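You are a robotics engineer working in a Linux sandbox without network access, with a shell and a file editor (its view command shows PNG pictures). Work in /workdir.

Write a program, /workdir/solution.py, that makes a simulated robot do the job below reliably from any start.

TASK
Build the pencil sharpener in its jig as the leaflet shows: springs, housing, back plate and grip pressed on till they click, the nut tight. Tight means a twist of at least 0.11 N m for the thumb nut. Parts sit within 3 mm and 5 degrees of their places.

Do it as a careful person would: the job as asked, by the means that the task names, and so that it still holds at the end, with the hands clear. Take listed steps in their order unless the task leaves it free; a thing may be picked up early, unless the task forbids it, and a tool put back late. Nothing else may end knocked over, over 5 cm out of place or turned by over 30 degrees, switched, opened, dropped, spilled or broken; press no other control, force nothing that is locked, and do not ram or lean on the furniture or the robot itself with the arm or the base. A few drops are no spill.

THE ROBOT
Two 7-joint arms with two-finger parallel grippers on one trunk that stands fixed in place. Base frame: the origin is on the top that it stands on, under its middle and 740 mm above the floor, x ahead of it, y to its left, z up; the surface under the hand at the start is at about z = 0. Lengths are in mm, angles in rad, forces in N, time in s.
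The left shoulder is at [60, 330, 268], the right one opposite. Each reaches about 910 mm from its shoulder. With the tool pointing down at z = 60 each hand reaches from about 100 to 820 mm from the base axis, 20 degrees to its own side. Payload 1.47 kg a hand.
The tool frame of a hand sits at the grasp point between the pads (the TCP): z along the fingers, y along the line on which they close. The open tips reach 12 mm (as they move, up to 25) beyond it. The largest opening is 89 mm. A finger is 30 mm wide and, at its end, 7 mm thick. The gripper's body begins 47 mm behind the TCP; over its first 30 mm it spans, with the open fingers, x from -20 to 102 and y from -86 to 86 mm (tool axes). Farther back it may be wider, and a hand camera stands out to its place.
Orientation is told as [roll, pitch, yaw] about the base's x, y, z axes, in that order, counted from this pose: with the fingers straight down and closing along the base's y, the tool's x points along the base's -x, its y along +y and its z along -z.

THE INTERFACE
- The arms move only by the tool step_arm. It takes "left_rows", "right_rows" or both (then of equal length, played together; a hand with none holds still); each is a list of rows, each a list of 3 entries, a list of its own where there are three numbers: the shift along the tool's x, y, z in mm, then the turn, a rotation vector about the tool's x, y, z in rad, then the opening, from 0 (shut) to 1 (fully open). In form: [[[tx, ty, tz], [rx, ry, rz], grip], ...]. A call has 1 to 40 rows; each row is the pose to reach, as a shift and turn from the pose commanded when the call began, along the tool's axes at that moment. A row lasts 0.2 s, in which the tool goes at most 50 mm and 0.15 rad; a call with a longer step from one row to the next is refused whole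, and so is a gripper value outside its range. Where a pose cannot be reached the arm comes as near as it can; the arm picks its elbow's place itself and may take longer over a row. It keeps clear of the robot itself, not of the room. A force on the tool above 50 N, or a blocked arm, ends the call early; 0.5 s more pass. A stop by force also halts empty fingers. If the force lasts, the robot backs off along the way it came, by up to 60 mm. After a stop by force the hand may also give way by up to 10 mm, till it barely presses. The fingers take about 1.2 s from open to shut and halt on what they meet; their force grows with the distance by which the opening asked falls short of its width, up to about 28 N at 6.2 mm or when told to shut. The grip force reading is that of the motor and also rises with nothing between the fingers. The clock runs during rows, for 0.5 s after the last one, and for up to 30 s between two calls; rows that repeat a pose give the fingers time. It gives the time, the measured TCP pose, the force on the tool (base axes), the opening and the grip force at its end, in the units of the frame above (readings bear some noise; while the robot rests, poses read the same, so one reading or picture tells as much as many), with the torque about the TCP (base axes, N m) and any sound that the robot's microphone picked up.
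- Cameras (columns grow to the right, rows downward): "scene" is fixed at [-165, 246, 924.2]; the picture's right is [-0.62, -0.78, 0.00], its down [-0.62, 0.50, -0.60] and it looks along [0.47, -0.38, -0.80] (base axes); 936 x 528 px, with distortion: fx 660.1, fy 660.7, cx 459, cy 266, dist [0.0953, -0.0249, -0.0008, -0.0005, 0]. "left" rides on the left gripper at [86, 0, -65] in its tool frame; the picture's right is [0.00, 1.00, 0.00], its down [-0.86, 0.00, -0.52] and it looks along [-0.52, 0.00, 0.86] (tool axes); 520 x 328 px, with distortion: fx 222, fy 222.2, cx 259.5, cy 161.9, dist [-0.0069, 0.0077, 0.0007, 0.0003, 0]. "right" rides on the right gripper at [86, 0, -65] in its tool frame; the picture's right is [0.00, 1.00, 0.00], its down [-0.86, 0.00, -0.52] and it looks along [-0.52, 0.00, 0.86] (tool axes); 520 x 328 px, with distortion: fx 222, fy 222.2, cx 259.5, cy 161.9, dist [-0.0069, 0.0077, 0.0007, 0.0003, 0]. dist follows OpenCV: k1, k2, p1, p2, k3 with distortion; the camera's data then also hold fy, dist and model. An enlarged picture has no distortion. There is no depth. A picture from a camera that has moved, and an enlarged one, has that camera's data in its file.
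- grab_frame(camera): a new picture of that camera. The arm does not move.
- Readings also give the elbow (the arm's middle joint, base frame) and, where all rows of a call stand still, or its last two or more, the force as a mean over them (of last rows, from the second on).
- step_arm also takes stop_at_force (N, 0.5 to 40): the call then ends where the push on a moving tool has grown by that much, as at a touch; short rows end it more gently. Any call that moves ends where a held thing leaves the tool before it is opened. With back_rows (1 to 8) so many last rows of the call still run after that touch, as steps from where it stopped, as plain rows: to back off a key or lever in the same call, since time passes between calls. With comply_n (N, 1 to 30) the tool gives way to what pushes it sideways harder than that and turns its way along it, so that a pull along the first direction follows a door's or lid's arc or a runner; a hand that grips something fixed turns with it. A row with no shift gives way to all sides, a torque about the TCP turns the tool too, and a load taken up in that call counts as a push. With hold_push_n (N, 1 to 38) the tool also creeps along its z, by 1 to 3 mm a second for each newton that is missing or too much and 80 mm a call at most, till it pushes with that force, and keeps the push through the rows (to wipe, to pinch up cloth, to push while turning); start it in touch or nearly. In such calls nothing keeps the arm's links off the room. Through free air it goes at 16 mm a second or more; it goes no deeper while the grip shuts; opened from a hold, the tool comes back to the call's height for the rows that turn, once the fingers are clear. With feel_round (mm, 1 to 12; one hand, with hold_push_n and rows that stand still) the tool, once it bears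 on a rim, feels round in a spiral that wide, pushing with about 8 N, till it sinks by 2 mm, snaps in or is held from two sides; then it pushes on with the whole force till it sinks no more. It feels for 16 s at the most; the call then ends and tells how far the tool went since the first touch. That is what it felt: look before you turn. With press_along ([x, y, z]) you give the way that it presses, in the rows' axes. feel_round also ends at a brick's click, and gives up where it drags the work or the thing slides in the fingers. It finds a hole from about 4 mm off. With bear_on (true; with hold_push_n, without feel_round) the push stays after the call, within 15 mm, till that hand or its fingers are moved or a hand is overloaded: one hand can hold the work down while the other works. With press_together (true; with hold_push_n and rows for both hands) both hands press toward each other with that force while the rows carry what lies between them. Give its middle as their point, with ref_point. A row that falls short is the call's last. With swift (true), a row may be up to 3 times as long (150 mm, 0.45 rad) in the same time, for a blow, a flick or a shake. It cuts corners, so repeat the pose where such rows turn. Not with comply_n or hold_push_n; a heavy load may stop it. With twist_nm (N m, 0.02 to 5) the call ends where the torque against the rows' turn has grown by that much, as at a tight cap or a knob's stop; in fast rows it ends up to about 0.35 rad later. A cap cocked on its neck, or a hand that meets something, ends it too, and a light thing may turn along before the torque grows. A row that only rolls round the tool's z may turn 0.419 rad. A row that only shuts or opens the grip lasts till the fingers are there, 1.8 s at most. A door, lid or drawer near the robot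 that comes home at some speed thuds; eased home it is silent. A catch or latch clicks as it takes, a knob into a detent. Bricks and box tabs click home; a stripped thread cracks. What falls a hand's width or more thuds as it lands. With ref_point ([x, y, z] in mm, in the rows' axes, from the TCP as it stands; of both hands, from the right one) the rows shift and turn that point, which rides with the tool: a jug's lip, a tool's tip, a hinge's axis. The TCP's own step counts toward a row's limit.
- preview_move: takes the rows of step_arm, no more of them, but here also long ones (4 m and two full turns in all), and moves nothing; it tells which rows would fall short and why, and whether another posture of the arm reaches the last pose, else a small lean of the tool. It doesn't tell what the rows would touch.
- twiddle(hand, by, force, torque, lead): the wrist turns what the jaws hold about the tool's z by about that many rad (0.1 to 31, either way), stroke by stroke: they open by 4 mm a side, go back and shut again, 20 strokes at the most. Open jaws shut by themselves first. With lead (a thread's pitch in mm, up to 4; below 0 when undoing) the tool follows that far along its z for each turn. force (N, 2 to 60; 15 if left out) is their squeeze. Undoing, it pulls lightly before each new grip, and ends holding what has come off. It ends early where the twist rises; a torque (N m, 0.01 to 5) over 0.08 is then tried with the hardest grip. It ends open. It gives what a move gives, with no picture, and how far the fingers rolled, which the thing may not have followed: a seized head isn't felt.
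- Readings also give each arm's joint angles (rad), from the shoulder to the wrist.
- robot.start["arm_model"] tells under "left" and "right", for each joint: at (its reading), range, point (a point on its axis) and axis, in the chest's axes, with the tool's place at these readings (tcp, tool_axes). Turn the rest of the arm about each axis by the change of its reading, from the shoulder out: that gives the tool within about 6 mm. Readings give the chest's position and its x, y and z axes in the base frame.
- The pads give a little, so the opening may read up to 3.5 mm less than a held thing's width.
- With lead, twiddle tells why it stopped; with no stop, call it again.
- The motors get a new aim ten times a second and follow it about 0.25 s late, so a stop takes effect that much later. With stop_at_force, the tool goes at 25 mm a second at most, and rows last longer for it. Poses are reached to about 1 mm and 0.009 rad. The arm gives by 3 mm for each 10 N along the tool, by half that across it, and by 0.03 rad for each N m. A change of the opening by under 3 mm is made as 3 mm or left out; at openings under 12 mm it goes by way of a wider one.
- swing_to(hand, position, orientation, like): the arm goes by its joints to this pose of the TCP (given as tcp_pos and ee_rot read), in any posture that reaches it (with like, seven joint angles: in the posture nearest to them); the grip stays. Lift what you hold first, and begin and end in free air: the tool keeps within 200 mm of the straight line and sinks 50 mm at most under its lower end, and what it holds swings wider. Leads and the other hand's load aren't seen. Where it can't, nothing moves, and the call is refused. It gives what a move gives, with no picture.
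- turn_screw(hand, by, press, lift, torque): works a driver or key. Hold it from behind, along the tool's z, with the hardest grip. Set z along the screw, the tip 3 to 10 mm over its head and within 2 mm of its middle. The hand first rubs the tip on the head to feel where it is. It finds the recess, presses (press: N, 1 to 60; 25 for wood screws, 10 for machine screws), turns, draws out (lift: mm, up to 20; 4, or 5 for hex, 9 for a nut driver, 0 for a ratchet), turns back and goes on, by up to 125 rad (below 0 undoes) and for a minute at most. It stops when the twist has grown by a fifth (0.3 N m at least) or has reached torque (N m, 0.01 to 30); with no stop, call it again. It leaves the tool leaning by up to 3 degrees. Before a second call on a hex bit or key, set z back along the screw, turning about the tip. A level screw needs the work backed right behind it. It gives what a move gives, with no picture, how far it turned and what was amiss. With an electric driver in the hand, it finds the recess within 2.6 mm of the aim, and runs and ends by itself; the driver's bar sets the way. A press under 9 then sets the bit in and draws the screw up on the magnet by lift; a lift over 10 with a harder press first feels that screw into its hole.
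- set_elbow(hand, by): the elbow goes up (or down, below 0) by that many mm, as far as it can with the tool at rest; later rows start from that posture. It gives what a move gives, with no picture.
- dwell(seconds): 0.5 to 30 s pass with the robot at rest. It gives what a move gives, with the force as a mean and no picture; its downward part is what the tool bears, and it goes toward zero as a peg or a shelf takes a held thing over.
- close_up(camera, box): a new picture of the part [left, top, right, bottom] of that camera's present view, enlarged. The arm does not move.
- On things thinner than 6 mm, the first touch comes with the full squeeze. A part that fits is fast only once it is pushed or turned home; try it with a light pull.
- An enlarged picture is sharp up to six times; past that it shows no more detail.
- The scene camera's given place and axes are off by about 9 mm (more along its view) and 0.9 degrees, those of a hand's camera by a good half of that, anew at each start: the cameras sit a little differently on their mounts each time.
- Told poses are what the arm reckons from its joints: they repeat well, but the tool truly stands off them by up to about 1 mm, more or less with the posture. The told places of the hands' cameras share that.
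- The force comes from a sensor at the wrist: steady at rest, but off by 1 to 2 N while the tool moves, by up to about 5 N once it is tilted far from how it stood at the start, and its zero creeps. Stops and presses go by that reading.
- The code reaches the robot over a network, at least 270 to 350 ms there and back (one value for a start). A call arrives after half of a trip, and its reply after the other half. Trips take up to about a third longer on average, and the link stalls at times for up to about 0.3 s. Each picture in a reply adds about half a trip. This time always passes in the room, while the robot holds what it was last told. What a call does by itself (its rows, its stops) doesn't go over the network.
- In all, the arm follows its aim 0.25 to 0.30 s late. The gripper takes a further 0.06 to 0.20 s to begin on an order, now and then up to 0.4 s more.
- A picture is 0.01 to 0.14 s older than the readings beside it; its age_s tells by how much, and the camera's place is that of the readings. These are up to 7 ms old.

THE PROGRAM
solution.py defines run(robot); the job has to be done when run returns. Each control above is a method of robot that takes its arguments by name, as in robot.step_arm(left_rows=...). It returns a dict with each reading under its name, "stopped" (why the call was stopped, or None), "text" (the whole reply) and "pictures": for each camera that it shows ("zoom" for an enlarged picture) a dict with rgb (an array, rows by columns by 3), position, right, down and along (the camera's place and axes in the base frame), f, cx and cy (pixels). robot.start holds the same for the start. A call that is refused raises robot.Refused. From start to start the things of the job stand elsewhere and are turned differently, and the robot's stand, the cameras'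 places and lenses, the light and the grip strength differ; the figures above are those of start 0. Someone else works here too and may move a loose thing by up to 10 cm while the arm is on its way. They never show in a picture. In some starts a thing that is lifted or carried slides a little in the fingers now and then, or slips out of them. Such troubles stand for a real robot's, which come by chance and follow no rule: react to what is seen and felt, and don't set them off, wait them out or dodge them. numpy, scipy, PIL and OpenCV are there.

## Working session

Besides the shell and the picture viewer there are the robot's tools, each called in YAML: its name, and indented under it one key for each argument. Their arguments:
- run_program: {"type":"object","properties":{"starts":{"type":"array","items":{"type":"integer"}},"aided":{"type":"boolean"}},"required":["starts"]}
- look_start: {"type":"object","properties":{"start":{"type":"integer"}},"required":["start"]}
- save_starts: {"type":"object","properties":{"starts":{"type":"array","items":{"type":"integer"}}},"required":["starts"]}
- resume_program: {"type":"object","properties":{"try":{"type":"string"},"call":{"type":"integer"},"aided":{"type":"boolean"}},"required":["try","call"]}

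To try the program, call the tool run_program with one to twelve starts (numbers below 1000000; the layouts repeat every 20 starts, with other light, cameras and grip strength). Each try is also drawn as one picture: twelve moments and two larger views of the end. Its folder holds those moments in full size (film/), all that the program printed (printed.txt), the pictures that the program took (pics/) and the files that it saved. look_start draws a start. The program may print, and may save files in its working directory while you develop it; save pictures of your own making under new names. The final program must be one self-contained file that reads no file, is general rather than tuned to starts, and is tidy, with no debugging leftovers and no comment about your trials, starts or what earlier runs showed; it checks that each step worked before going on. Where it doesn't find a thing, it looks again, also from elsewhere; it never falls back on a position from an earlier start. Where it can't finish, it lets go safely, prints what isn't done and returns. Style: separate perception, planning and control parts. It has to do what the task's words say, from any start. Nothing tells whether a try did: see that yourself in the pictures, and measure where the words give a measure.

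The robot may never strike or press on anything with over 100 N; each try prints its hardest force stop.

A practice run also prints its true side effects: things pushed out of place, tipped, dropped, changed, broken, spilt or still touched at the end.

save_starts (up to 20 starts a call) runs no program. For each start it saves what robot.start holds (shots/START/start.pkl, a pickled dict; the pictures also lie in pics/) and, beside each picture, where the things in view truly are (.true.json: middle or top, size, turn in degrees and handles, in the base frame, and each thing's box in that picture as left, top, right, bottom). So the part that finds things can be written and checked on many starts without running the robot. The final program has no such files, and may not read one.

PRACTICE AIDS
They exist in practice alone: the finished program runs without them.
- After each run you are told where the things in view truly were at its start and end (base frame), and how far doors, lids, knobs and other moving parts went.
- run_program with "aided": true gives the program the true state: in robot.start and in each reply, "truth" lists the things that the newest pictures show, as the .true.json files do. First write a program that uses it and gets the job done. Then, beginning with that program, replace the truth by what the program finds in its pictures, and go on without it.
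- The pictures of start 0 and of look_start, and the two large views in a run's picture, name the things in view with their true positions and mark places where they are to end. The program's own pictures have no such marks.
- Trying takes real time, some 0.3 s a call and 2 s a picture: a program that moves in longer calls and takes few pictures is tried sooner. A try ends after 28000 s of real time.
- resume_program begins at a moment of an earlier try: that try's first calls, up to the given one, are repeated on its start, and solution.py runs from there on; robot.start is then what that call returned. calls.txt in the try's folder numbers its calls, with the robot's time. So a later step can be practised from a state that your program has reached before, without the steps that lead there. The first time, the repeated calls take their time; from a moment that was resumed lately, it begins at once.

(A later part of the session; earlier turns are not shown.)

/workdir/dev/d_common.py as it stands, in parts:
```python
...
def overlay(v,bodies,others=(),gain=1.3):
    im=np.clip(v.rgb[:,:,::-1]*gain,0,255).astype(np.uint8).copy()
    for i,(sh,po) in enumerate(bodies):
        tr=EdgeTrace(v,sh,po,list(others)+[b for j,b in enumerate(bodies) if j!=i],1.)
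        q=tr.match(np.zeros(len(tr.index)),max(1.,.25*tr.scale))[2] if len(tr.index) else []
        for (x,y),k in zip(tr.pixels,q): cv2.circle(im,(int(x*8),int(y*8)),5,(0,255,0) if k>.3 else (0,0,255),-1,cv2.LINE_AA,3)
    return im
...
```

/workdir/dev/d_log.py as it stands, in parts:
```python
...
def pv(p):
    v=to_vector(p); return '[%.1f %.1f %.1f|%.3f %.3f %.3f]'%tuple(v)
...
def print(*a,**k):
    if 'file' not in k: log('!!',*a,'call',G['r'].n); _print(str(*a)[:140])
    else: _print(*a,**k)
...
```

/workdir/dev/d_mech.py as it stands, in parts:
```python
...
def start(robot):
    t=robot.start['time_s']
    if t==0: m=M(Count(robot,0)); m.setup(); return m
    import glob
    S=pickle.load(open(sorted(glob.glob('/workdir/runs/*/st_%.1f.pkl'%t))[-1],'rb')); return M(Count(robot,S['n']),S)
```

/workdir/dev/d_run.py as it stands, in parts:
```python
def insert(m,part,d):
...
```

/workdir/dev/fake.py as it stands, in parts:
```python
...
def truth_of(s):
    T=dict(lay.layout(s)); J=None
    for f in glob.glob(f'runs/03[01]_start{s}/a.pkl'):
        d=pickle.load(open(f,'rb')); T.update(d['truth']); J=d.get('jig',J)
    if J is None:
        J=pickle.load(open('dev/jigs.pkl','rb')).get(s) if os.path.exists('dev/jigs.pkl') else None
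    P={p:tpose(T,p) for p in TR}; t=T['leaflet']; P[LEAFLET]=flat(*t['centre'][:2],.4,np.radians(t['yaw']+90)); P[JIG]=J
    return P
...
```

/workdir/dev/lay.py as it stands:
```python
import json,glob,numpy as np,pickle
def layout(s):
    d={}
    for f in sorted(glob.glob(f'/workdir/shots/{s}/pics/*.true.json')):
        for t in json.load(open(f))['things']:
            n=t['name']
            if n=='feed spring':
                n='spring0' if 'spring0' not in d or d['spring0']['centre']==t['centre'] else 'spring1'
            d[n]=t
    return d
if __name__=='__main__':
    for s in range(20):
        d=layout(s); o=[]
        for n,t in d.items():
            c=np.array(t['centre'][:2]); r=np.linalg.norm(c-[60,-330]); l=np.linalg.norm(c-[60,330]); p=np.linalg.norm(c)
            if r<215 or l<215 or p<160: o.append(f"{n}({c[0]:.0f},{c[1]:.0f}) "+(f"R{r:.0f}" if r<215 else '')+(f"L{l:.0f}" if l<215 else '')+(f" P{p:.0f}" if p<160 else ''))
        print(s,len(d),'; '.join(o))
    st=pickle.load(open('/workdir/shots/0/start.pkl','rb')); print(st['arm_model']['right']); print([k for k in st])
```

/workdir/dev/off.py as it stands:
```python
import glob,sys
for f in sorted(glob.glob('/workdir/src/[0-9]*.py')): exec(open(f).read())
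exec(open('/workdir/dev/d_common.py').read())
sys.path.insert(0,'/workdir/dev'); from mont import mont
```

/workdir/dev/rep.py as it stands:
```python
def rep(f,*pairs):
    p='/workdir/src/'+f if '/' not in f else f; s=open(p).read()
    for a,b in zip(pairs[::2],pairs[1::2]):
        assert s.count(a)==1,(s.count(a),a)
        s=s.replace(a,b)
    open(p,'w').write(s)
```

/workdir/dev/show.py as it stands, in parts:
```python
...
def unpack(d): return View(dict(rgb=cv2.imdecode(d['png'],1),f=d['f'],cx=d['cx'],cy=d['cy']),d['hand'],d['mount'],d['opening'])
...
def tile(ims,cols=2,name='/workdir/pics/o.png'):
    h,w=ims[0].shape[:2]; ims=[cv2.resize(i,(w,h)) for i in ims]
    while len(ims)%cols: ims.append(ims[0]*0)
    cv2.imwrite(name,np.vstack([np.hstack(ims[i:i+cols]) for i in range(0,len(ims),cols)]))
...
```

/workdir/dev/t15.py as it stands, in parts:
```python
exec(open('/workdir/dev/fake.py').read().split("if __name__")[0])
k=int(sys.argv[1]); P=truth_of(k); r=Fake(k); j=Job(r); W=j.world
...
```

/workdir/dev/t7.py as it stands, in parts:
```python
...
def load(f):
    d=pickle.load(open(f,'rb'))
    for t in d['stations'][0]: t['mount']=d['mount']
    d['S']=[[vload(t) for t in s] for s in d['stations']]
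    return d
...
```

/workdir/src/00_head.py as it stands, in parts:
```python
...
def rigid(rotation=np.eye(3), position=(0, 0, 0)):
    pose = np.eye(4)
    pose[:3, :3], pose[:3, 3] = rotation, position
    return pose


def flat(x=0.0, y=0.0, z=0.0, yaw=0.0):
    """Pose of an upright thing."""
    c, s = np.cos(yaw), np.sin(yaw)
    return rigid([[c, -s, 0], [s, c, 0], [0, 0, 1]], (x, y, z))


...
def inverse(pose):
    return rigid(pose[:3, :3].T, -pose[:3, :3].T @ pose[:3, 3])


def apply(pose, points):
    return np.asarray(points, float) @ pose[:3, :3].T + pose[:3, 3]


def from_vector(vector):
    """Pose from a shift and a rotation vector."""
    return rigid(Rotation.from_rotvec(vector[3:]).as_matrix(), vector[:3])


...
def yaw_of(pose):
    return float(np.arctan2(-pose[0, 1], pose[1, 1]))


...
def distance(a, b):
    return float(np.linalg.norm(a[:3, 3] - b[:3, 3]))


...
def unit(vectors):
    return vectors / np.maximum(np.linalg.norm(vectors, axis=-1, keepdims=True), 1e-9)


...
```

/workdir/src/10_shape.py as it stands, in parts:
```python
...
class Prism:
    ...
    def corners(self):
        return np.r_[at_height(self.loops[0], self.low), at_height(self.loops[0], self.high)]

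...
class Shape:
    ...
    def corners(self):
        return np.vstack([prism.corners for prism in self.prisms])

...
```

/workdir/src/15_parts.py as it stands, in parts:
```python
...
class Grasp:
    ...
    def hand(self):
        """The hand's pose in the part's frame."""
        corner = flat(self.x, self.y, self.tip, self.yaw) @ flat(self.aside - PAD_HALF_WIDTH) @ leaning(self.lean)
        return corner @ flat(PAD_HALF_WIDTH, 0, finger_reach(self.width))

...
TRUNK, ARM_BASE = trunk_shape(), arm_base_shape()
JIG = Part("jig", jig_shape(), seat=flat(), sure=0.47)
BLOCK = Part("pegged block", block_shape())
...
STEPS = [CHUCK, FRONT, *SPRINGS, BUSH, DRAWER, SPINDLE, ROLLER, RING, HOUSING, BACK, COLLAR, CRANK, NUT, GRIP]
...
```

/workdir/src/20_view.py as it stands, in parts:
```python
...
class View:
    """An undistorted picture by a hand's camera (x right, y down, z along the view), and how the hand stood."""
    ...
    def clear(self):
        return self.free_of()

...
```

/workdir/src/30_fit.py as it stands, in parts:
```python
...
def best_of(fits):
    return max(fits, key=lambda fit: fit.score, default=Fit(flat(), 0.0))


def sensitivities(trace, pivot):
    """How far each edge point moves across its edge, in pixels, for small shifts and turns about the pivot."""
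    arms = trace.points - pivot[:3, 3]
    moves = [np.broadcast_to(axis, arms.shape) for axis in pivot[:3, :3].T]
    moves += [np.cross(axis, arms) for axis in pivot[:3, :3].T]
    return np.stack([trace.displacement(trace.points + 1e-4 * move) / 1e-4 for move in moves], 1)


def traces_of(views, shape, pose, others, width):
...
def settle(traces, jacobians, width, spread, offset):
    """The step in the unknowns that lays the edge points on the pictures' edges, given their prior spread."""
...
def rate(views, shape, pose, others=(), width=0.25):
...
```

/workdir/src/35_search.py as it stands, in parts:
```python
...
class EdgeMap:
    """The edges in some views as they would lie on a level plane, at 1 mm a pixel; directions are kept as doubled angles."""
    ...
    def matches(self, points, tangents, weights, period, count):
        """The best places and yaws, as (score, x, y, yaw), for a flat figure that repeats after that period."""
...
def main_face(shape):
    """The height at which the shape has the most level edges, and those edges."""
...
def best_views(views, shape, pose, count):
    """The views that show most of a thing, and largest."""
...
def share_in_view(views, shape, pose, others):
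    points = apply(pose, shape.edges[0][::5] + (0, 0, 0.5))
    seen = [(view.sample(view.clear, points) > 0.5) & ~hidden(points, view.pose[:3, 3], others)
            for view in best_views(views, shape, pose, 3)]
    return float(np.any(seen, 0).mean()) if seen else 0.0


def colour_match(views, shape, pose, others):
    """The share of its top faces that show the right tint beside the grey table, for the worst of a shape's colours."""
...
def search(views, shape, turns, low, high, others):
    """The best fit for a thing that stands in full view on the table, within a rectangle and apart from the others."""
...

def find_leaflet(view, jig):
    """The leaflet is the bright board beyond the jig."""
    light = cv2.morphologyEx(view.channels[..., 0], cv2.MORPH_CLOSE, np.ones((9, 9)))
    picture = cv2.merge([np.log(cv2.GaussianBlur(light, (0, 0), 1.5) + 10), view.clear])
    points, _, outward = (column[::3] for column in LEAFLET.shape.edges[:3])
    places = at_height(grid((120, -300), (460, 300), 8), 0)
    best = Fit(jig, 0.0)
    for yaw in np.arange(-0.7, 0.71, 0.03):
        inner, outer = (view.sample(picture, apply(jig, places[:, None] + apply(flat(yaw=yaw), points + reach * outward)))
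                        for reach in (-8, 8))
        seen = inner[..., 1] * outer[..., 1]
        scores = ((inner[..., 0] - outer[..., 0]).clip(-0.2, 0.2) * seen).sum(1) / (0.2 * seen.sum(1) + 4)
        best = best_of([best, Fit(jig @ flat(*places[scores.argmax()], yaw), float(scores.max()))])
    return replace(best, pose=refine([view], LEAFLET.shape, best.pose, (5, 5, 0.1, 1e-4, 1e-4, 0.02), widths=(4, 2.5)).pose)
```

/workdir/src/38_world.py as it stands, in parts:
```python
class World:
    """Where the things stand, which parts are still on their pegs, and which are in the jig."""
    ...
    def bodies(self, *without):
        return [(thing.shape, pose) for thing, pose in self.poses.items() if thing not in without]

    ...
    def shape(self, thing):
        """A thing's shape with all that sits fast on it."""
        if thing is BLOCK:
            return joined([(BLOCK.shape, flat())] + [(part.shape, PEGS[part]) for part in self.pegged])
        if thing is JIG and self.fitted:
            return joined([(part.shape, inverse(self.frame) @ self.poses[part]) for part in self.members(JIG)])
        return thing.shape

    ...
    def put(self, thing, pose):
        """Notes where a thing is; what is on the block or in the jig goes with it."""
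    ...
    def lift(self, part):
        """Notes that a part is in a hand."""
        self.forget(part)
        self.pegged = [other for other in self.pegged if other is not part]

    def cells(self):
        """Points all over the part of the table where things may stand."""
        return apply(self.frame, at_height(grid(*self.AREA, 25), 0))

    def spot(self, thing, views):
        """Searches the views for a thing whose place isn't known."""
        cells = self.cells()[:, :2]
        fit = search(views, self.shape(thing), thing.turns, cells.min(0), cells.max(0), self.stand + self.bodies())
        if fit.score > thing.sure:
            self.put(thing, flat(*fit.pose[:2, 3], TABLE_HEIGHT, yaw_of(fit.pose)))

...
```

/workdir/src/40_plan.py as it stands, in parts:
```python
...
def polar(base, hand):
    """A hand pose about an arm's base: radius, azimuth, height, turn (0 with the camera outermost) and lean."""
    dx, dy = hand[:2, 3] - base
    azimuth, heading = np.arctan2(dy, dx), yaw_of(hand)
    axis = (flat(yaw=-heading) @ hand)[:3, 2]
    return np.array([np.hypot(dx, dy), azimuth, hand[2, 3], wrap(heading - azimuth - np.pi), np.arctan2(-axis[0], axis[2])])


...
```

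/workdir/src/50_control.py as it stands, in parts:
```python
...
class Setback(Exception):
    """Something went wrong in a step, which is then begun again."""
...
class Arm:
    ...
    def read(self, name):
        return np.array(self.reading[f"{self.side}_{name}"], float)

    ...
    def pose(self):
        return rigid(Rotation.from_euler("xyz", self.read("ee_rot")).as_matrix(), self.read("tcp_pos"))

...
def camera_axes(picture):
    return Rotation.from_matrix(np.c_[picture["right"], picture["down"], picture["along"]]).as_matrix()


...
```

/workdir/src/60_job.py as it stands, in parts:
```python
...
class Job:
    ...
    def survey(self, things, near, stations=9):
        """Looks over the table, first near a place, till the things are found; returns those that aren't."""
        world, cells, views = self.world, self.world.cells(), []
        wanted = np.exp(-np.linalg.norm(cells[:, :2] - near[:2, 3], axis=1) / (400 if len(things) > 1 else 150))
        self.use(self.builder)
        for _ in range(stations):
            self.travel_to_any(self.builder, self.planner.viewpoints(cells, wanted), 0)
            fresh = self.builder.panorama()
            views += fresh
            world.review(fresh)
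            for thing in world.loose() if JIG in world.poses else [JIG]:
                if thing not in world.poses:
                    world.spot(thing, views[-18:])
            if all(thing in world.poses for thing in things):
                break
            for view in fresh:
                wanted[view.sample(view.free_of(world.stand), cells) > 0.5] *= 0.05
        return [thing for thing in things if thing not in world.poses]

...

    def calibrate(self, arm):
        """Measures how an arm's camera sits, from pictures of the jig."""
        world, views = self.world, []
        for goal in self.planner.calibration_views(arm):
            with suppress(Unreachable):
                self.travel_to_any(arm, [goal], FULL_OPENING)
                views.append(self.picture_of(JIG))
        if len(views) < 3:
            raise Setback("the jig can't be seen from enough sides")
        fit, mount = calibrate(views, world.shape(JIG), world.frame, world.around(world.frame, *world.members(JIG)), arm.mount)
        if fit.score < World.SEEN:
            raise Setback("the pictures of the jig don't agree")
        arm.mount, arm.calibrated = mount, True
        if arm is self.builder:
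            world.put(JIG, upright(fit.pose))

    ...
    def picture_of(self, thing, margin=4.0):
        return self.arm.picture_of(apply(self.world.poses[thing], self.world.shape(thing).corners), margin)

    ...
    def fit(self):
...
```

```bash
cd /workdir; grep -v "^  [0-9]" runs/038_start0/log.txt | cut -c1-250 | head -60; echo; cut -c1-250 runs/038_start13/log.txt | head -20; echo; grep -v "^  [0-9]" runs/038_start14/log.txt | cut -c1-250 | head -30
```

```text
== find the jig call 0 t 0.0 real 0 cpu 0 pics 0
   survey missing [] t15.5
   calibrate right [11.5 0.4 4.1|-0.002 -0.011 -0.003] jig [296.2 -120.0 0.4|0.000 0.000 -0.002]
== saved after find the jig call 37
== find the parts call 37 t 69.9 real 66 cpu 9 pics 13
   survey missing [] t106.8
== saved after find the parts call 63
== drops call 63 t 112.4 real 117 cpu 26 pics 31
   approach right fit [290.16  -0.23 136.22   0.    -0.  ] w10 aside0.0 c0.0 t118.8
   grasp w 10.4 now 10.4 F[-0.2 -0.3 -0.3]
DROP spring 2 mode 0 from [ 285. -447.   30.] {'name': 'feed spring', 'centre': [284.0, -406.0, 15.0], 'size': [11.0, 11.0, 29.0], 'yaw': -86.0, 'tilt': 0, 'foot_top_z': [0.0, 29.0]}
   approach right fit [279.77   0.08 136.26   0.79  -0.  ] w12 aside0.0 c0.2 t174.7
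   grasp w 12.0 now 12.0 F[-0.3  0.3 -0.6]
   # 121 step_arm None thud [445.1, -307.1, 144.5] t 192.2
DROP roller mode 1 from [ 445. -307.  100.] {'name': 'fluted roller', 'centre': [402.0, -307.0, 14.0], 'size': [12.0, 12.0, 28.0], 'yaw': -44.0, 'tilt': 0, 'foot_top_z': [0.0, 28.0]}
   approach right fit [287.14   0.28 135.92   1.34  -0.  ] w8 aside0.0 c0.3 t227.2
   grasp w 8.0 now 8.0 F[-0.2  0.3 -0.6]
DROP spindle mode 2 from [ 384. -124.   27.] {'name': 'spindle', 'centre': [397.0, -199.0, 5.0], 'size': [23.0, 16.0, 84.0], 'yaw': 175.0, 'tilt': 95, 'foot_top_z': [-9.0, 19.0]}
   approach right fit [281.32  -0.07  90.92   0.    -0.  ] w10 aside0.0 c0.0 t283.3
   grasp w 10.8 now 10.8 F[-0.4  0.6 -0.3]
DROP spring 1 mode 0 from [ 373. -319.   30.] {'name': 'feed spring', 'centre': [415.0, -373.0, 5.0], 'size': [11.0, 11.0, 29.0], 'yaw': 27.0, 'tilt': 90, 'foot_top_z': [-2.0, 12.0]}
   approach right fit [433.22   1.23 102.63  -1.07  -0.  ] w46 aside0.0 c0.3 t334.1
   grasp w 46.1 now 46.1 F[-0.3  0.7 -0.7]
   # 232 step_arm None thud [238.7, 92.6, 155.5] t 350.1
DROP drawer mode 1 from [238.  92. 100.] {'name': 'clear drawer', 'centre': [201.0, 93.0, 27.0], 'size': [46.0, 42.0, 54.0], 'yaw': -80.0, 'tilt': 0, 'foot_top_z': [0.0, 54.0]}
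   approach right fit [363.99  -0.51  75.36   0.    -0.  ] w17 aside0.0 c0.0 t387.0
   grasp w 16.4 now 16.4 F[-0.4  0.7 -0.2]
DROP grip mode 2 from [ 411. -523.   26.] {'name': 'crank grip', 'centre': [409.0, -519.0, 8.0], 'size': [17.0, 17.0, 25.0], 'yaw': -75.0, 'tilt': 87, 'foot_top_z': [-3.0, 19.0]}
   approach right fit [206.25   0.22  64.11   0.    -0.  ] w16 aside12.7 c0.0 t441.7
   grasp w 14.8 now 14.8 F[-0.5  0.5 -0.3]
DROP bush mode 0 from [ 285. -208.   31.] {'name': 'bush', 'centre': [284.0, -248.0, 7.0], 'size': [16.0, 16.0, 14.0], 'yaw': -174.0, 'tilt': 90, 'foot_top_z': [-3.0, 18.0]}
   approach right FETCH [168.21  -1.16  65.39   0.     0.15] w24 aside8 c0.4 t501.7
   grasp w 22.0 now 22.0 F[-0.6  0.3 -0.6]
   # 346 step_arm None thud [284.4, -485.3, 129.3] t 518.6
DROP thumb nut mode 1 from [ 285. -488.  100.] {'name': 'thumb nut', 'centre': [240.0, -483.0, 7.0], 'size': [24.0, 24.0, 13.0], 'yaw': -86.0, 'tilt': 0, 'foot_top_z': [0.0, 13.0]}
   approach right fit [178.06   1.07  58.12   0.    -0.  ] w18 aside0.0 c0.0 t553.5
   grasp w 17.6 now 17.6 F[-0.6  0.7 -0.2]
DROP collar mode 2 from [ 148. -102.   61.] None
failed crank there is no way to take the crank
failed ring gear there is no way to take the ring gear
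failed chuck there is no way to take the chuck
failed front plate there is no way to take the front plate
failed back plate the right arm has no clear way
failed housing there is no way to take the housing
!! Setback in 'drops': the right arm can't get to any of the places. call 382
failed spring 2 there is no way to take the spring 2
failed roller there is no way to take the roller
failed spindle there is no way to take the spindle
failed spring 1 there is no way to take the spring 1
failed drawer there is no way to take the drawer
failed grip there is no way to take the grip
failed bush there is no way to take the bush
failed thumb nut there is no way to take the thumb nut
failed collar the right arm can't get to any of the places
failed crank the right arm can't get to any of the places
failed ring gear the right arm can't get to any of the places
failed chuck the right arm can't get to any of the places
failed front plate the right arm can't get to any of the places
failed back plate the right arm can't get to any of the places
failed housing the right arm can't get to any of the places

== find the jig call 0 t 0.0 real 0 cpu 1 pics 0
   survey missing ['jig'] t101.0
!! Stopped: the jig is nowhere to be seen call 81
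== end call 81 t 112.6 real 125 cpu 24 pics 54

== find the jig call 0 t 0.0 real 0 cpu 1 pics 0
   survey missing [] t15.6
   calibrate right [6.3 -0.4 -0.4|-0.004 -0.003 0.006] jig [295.6 -120.0 0.4|0.000 0.000 -0.003]
== saved after find the jig call 38
== find the parts call 38 t 67.5 real 63 cpu 9 pics 13
   survey missing [] t91.9
== saved after find the parts call 56
== drops call 56 t 98.7 real 99 cpu 23 pics 25
   approach right fit [305.2   -0.27 136.22  -0.    -0.  ] w10 aside0.0 c0.0 t105.4
   grasp w 10.9 now 10.9 F[-0.4 -0.5  0.2]
DROP spring 2 mode 2 from [ 316. -428.   64.] None
failed roller there is no way to take the roller
failed spindle the right arm can't get to any of the places
failed spring 1 the right arm can't get to any of the places
failed drawer there is no way to take the drawer
failed grip there is no way to take the grip
failed bush there is no way to take the bush
failed thumb nut there is no way to take the thumb nut
failed collar there is no way to take the collar
failed crank there is no way to take the crank
failed ring gear the right arm has no clear way
failed chuck there is no way to take the chuck
failed front plate there is no way to take the front plate
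failed back plate the right arm has no clear way
failed housing there is no way to take the housing
!! Setback in 'drops': the right arm can't get to any of the places. call 76
failed spring 2 the right arm can't get to any of the places
failed roller the right arm can't get to any of the places
failed spindle the right arm can't get to any of the places
failed spring 1 the right arm can't get to any of the places
```

View /workdir/runs/038_start13/film.png

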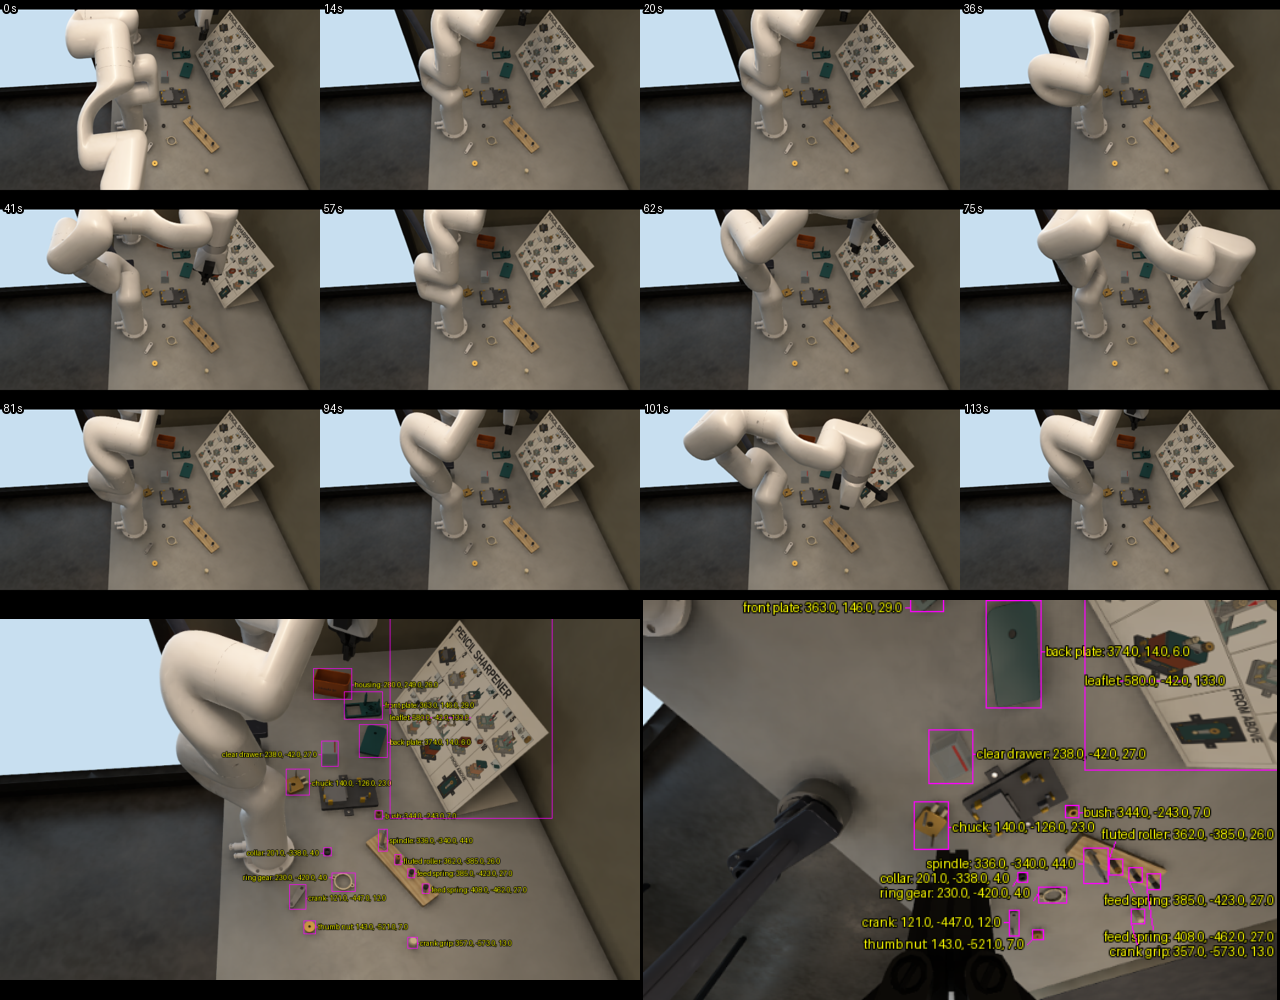

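```bash
cd /workdir && ls runs/038_start13/pics | head -8; cat runs/038_start13/pics/$(ls runs/038_start13/pics | grep zoom | grep -v true | grep json | head -1); cat > dev/t16.py <<'E'
exec(open('/workdir/dev/show.py').read().split("if __name__")[0])
import json
def views_of(run,mount=None):
    st=pickle.load(open('shots/0/start.pkl','rb')); p=st['pictures']['right']
    told=inverse(rigid(Rotation.from_euler('xyz',st['right_ee_rot']).as_matrix(),st['right_tcp_pos']))@rigid(camera_axes(p),p['position'])
    V=[]
    for f in sorted(glob.glob(f'runs/{run}/pics/*zoom*.png')):
        d=json.load(open(f[:-4]+'.json')); d['rgb']=cv2.imread(f)[:,:,::-1].copy(); cam=rigid(camera_axes(d),d['position'])
        V.append(View(d,cam@inverse(told),told if mount is None else told@mount,0))
    return V
if __name__=='__main__':
    V=views_of(sys.argv[1]); W=World([(60,-330),(60,330)]); cells=W.cells()[:,:2]; print(len(V))
    R=[]; _e=examine
    def examine(*a): f=_e(*a); R.append(f); return f
    for n in range(6,31,6):
        R.clear(); f=search(V[:n][-18:],JIG.shape,1,cells.min(0),cells.max(0),W.stand); print(n,'%.2f'%f.score,pv(f.pose),[('%.2f'%r.score,r.pose[:2,3].round()) for r in R])
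        if n==6: f0=best_of(R); print(colour_match(best_views(V[:6],JIG.shape,f0.pose,3),JIG.shape,f0.pose,W.stand),share_in_view(V[:6],JIG.shape,f0.pose,W.stand))
    tile([overlay(v,[(JIG.shape,f0.pose)],gain=1.5) for v in V[:6]],3)
E
python dev/t16.py 038_start13
```

```text
000_left.json
000_left.png
000_right.json
000_right.png
000_scene.json
000_scene.png
010_zoom.json
010_zoom.png
{"position": [500.8, 10.4, 394.9], "right": [-0.3907, -0.9205, -0.0016], "down": [-0.789, 0.334, 0.5157], "along": [-0.4743, 0.2028, -0.8568], "f": 575.4, "cx": 672.0, "cy": 420.4, "age_s": 0.048}54
6 0.41 [290.54 -170.86 0.45 | -0.000 0.000 -0.000] [('0.41', array([ 291., -171.])), ('0.07', array([270., 266.])), ('0.06', array([ 251., -170.])), ('0.04', array([ 308., -217.])), ('0.08', array([228., 281.])), ('0.05', array([ 306., -175.])), ('0.02', array([ 270., -151.])), ('0.10', array([ 246., -170.])), ('0.03', array([ 269., -189.]))]
0.8225806451612904 1.0
12 0.17 [304.51 -170.12 0.46 | -0.000 -0.000 0.005] [('0.17', array([ 305., -170.])), ('0.05', array([ 252., -167.])), ('0.04', array([259., 270.])), ('0.03', array([396., 164.])), ('0.04', array([328., 166.])), ('0.05', array([209., 288.]))]
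18 0.17 [304.51 -170.12 0.46 | -0.000 -0.000 0.005] [('0.17', array([ 305., -170.])), ('0.05', array([ 252., -167.])), ('0.04', array([259., 270.])), ('0.03', array([396., 164.])), ('0.04', array([328., 166.])), ('0.05', array([209., 288.]))]
24 0.26 [302.32 -171.09 0.56 | 0.000 0.000 0.009] [('0.26', array([ 302., -171.])), ('0.07', array([ 253., -166.])), ('0.03', array([430., -18.])), ('0.02', array([ 283., -150.])), ('0.06', array([ 260., -172.])), ('0.02', array([ 281., -194.]))]
30 0.20 [295.19 -166.35 0.49 | 0.000 0.000 -0.003] [('0.20', array([ 295., -166.])), ('0.04', array([ 250., -169.]))]
```

View /workdir/pics/o.png

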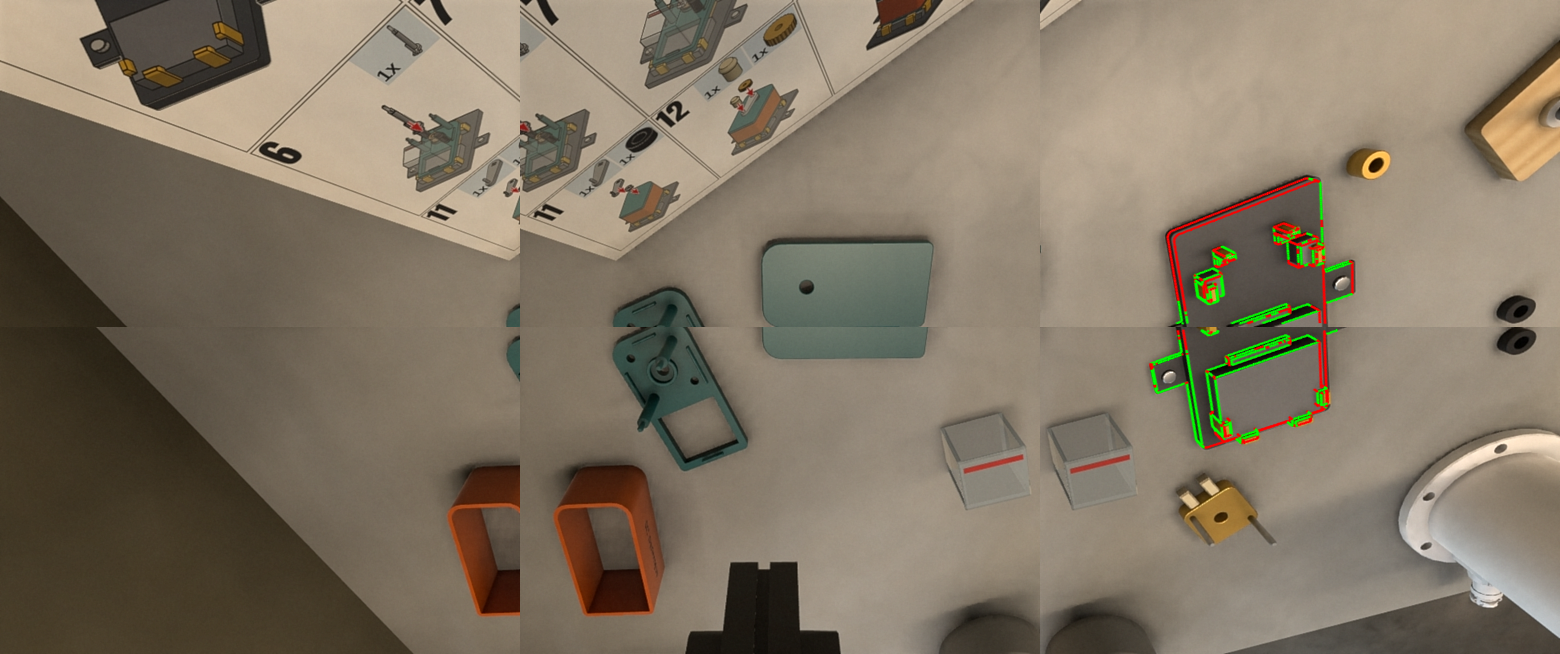

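```bash
cd /workdir && cat > dev/t17.py <<'E'
exec(open('/workdir/dev/t16.py').read().split("if __name__=='__main__':\n    V=")[0])
rng=np.random.default_rng(0)
for run in ['038_start0','038_start14','032_start1','032_start6','032_start12']:
    V=views_of(run)[:13]; told=inverse(V[0].hand)@V[0].pose; W=World([(60,-330),(60,330)]); cells=W.cells()[:,:2]
    def go(m):
        for v in V: v.pose=v.hand@m; v.__dict__.pop('clear',None)
        f=search(V[:6],JIG.shape,1,cells.min(0),cells.max(0),W.stand); p=flat(*f.pose[:2,3],.4,yaw_of(f.pose))
        g,m2=calibrate(V[7:13],JIG.shape,p,[],m); return f,g,m2
    f0,g0,m0=go(told); out=[]
    for i in range(6):
        e=np.r_[rng.normal(size=3)*(8,8,11),rng.normal(size=3)*.012]; f,g,m=go(m0@from_vector(e))
        out.append('%s s%.2f d%.0f c%.2f e%.1f'%(e[:3].round(),f.score,distance(f.pose,g0.pose),g.score,distance(m,m0)))
    print(run,'%.2f %.2f'%(f0.score,g0.score),*out,sep='\n   ')
E
time python dev/t17.py
```

```text
038_start0
   0.53 0.68
   [ 1. -1.  7.] s0.51 d4 c0.68 e0.0
   [10.  8. -8.] s0.43 d20 c0.27 e8.5
   [-19.  -2. -14.] s0.44 d17 c0.36 e16.2
   [ 3.  8. -1.] s0.66 d3 c0.68 e0.0
   [ 7.  1. -8.] s0.46 d11 c0.68 e0.0
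   [-8. -2. -2.] s0.68 d8 c0.68 e0.0
038_start14
   0.76 0.73
   [-5. -1.  9.] s0.47 d15 c0.46 e8.1
   [11.  6.  3.] s0.51 d25 c0.30 e20.0
   [14. 11.  4.] s0.54 d26 c0.43 e17.3
   [-10.   3.   5.] s0.55 d19 c0.41 e10.3
   [-3. -9. 19.] s0.40 d12 c0.32 e9.2
   [13. 11.  7.] s0.55 d29 c0.22 e22.5
032_start1
   0.68 0.72
   [ 8. -5. 20.] s0.44 d6 c0.72 e0.0
   [ 0. 16.  2.] s0.56 d18 c0.40 e16.1
   [-10.   5.   6.] s0.60 d15 c0.40 e10.8
   [-2. 13. -5.] s0.46 d21 c0.41 e15.2
   [  1.  -5. -15.] s0.41 d10 c0.72 e0.0
   [-1. -9. 10.] s0.50 d9 c0.72 e0.0
032_start6
   0.48 0.69
   [-18.   3.  -6.] s0.47 d13 c0.37 e14.1
   [ 6. -6. 16.] s0.36 d5 c0.69 e0.0
   [6. 7. 1.] s0.56 d15 c0.42 e7.9
   [-11.   2.  -6.] s0.51 d15 c0.37 e10.2
   [ 3. 11. -0.] s0.43 d17 c0.41 e10.6
   [-19.  10.   4.] s0.61 d18 c0.37 e16.9
032_start12
   0.72 0.73
   [  3.  -3. -21.] s0.24 d6 c0.73 e0.0
   [-2.  1. -9.] s0.50 d4 c0.73 e0.0
   [  2.  -1. -13.] s0.22 d15 c0.46 e6.8
   [-4. -2. 20.] s0.29 d21 c0.12 e28.8
   [13.  7. 12.] s0.71 d19 c0.44 e16.0
   [  5.  -1. -16.] s0.61 d10 c0.73 e0.0
real	2m19.247s
user	2m13.869s
sys	0m0.978s
```

```bash
cd /workdir && python - <<'E'
import sys,re; sys.path.insert(0,'dev')
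from rep import rep
s=open('src/30_fit.py').read(); i=s.index('def calibrate('); open('src/30_fit.py','w').write(s[:i])
rep('35_search.py','def find_leaflet(view, jig):','''def rough_shifts(views, shape, pose):
    """The shifts of a thing (x, y) and of the camera on its mount (x, y, z) that explain where each view shows the thing."""
    face, points, tangents, weights = main_face(shape)
    place, turn = pose[:2, 3], pose[:2, :2].T
    rows, misses = [np.eye(5) / 5], [np.zeros(5)]
    for view in views:
        edges = EdgeMap([view], place - 150, place + 150, pose[2, 3] + face)
        seen = np.array(edges.matches(points @ turn, tangents @ turn, weights, 0.0, 1)[0][1:3])
        sight = pose[:3, 3] - view.pose[:3, 3]
        if np.linalg.norm(seen - place) < 60:
            rows.append(np.c_[turn.T, np.c_[-np.eye(2), sight[:2] / sight[2]] @ view.pose[:3, :3]])
            misses.append(seen - place)
    return np.linalg.lstsq(np.vstack(rows), np.concatenate(misses), rcond=None)[0]


def calibrate(views, shape, pose, others, mount):
    """Fits the camera's mount, together with the pose of a thing that it has seen with the hand at several headings."""
    spread = np.array([10, 10, 0.05, 0.002, 0.002, 0.1, 7, 7, 7, 0.01, 0.01, 0.01])
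    offset = np.zeros(12)
    offset[[0, 1, 6, 7, 8]] = rough_shifts(views, shape, pose)
    for width in (4, 3, 2, 1.2, 0.7, 0.4, 0.25, 0.2, 0.2, None):
        frame = pose @ from_vector(offset[:6])
        for view in views:
            view.pose = view.hand @ mount @ from_vector(offset[6:])
        if width:
            traces = traces_of(views, shape, frame, others, width)
            jacobians = [np.c_[sensitivities(t, frame), -sensitivities(t, t.view.pose)] for t in traces]
            offset += settle(traces, jacobians, width, spread, offset)
    return rate(views, shape, frame, others), mount @ from_vector(offset[6:])


def find_leaflet(view, jig):''')
rep('15_parts.py','seat=flat(), sure=0.47','seat=flat(), sure=0.22')
rep('60_job.py','world.spot(thing, views[-18:])','world.spot(thing, views[-18:] if self.builder.calibrated else fresh)','views.append(self.picture_of(JIG))','views.append(self.picture_of(JIG, 12))','''        if fit.score < World.SEEN:
            raise Setback("the pictures''','''        if fit.score < 0.5:
            raise Setback("the pictures''')
E
time python dev/t17.py
```

```text
038_start0
   0.53 0.68
   [ 1. -1.  7.] s0.51 d4 c0.68 e0.0
   [10.  8. -8.] s0.43 d20 c0.68 e0.0
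   [-19.  -2. -14.] s0.44 d17 c0.68 e0.0
   [ 3.  8. -1.] s0.66 d3 c0.68 e0.0
   [ 7.  1. -8.] s0.46 d11 c0.68 e0.0
   [-8. -2. -2.] s0.68 d8 c0.68 e0.0
038_start14
   0.76 0.73
   [-5. -1.  9.] s0.47 d15 c0.73 e0.0
   [11.  6.  3.] s0.51 d25 c0.73 e0.0
   [14. 11.  4.] s0.54 d26 c0.73 e0.0
   [-10.   3.   5.] s0.55 d19 c0.73 e0.0
   [-3. -9. 19.] s0.40 d12 c0.73 e0.0
   [13. 11.  7.] s0.55 d29 c0.73 e0.0
032_start1
   0.68 0.72
   [ 8. -5. 20.] s0.44 d6 c0.72 e0.0
   [ 0. 16.  2.] s0.56 d18 c0.72 e0.0
   [-10.   5.   6.] s0.60 d15 c0.72 e0.0
   [-2. 13. -5.] s0.46 d21 c0.72 e0.0
   [  1.  -5. -15.] s0.41 d10 c0.72 e0.0
   [-1. -9. 10.] s0.50 d9 c0.72 e0.0
032_start6
   0.48 0.69
   [-18.   3.  -6.] s0.47 d13 c0.69 e0.0
   [ 6. -6. 16.] s0.36 d5 c0.69 e0.0
   [6. 7. 1.] s0.56 d15 c0.69 e0.0
   [-11.   2.  -6.] s0.51 d15 c0.69 e0.0
   [ 3. 11. -0.] s0.43 d17 c0.69 e0.0
   [-19.  10.   4.] s0.61 d18 c0.69 e0.0
032_start12
   0.72 0.73
   [  3.  -3. -21.] s0.24 d6 c0.73 e0.0
   [-2.  1. -9.] s0.50 d4 c0.73 e0.0
   [  2.  -1. -13.] s0.22 d15 c0.73 e0.0
   [-4. -2. 20.] s0.29 d21 c0.73 e0.0
   [13.  7. 12.] s0.71 d19 c0.73 e0.0
   [  5.  -1. -16.] s0.61 d10 c0.73 e0.0
real	2m8.050s
user	2m10.612s
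sys	0m0.658s
```

```bash
cd /workdir && sed -i 's/if fit.score < 0.5:/if fit.score < 0.47:/' src/60_job.py && cat > dev/t18.py <<'E'
exec(open('/workdir/dev/fake.py').read().split("if __name__")[0])
A=[]
for k in (0,1,2,5,6,7,9,12,13,15,17,18,19):
    P=truth_of(k); W=World([(60,-330),(60,330)]); base=np.array([60,-330.])
    for t,p in P.items():
        if p is not None: W.put(t,p)
    for part in STEPS:
        if part not in W.poses: continue
        p0=W.poses[part]; W.lift(part); p1=W.frame@part.seat; c=part.shape.corners.mean(0)*[1,1,0]; R=np.ptp(part.shape.corners[:,:2],axis=0).mean()/2
        T=cKDTree(np.vstack([apply(p,s.tops)[:,:2] for s,p in W.bodies()+W.stand]))
        a,b=[polar(base,p@flat(*c)) for p in (p0,p1)]; s=np.linspace(0,1,40); pl=a+np.outer(s,b-a); xy=base+pl[:,:1]*np.c_[np.cos(pl[:,1]),np.sin(pl[:,1])]
        n=unit(xy[-1]-xy[0])[::-1]*[1,-1]; res=[]
        for u,v in product((0,40,-40,80,-80,120,-120),(0,40,-40)):
            q=xy+np.outer(u*np.sin(np.pi*s)+v*np.sin(2*np.pi*s),n); d=np.linalg.norm(np.diff(q,axis=0),axis=1); e=(d*(T.query(q[1:])[0]<R+4)).sum()
            res.append((e+.15*d.sum(),e,d.sum(),v))
        A.append([STEPS.index(part),*res[0][1:3],*min(r for r in res if r[3]==0)[1:3],*min(res)[1:3]])
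        W.fitted.append(part); W.put(part,p1)
A=np.array(A); print(A.mean(0))
for i,p in enumerate(STEPS): print(p.name,A[A[:,0]==i].mean(0)[1:].round())
E
python dev/t18.py
```

```text
[  7.    161.159 264.093 102.886 275.311  98.58  281.838]
chuck [124. 170. 117. 185. 117. 185.]
front plate [240. 310. 159. 320. 159. 320.]
spring 1 [192. 273. 111. 320. 103. 331.]
spring 2 [213. 295. 111. 317.  96. 328.]
bush [ 96. 147.  78. 187.  71. 217.]
drawer [ 85. 190.  80. 197.  80. 197.]
spindle [117. 165. 110. 169. 110. 169.]
roller [157. 218. 107. 275. 101. 283.]
ring gear [141. 258. 102. 257.  98. 270.]
housing [263. 404. 114. 421. 114. 421.]
back plate [114. 167. 114. 167. 114. 167.]
collar [ 91. 169.  72. 203.  70. 210.]
crank [209. 359.  85. 328.  83. 333.]
thumb nut [186. 430.  89. 404.  77. 410.]
grip [190. 407.  93. 380.  84. 388.]
```

```bash
cd /workdir && ls runs/038_start*/drop*; cat > dev/t19.py <<'E'
exec(open('/workdir/dev/show.py').read().split("if __name__")[0])
ims=[]
for n in ('spindle','spring1','grip','bush'):
    D=pickle.load(open(f'runs/038_start0/drop_{n}.pkl','rb')); V=[unpack(d) for d in D['views']]
    ims+=[np.clip(v.rgb[:,:,::-1]*1.3,0,255).astype(np.uint8) for v in V[2::3]]
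tile(ims,3)
E
python dev/t19.py
```

```text
runs/038_start0/drop_bush.pkl
runs/038_start0/drop_collar.pkl
runs/038_start0/drop_drawer.pkl
runs/038_start0/drop_grip.pkl
runs/038_start0/drop_roller.pkl
runs/038_start0/drop_spindle.pkl
runs/038_start0/drop_spring1.pkl
runs/038_start0/drop_spring2.pkl
runs/038_start0/drop_thumbnut.pkl
runs/038_start14/drop_spring2.pkl
```

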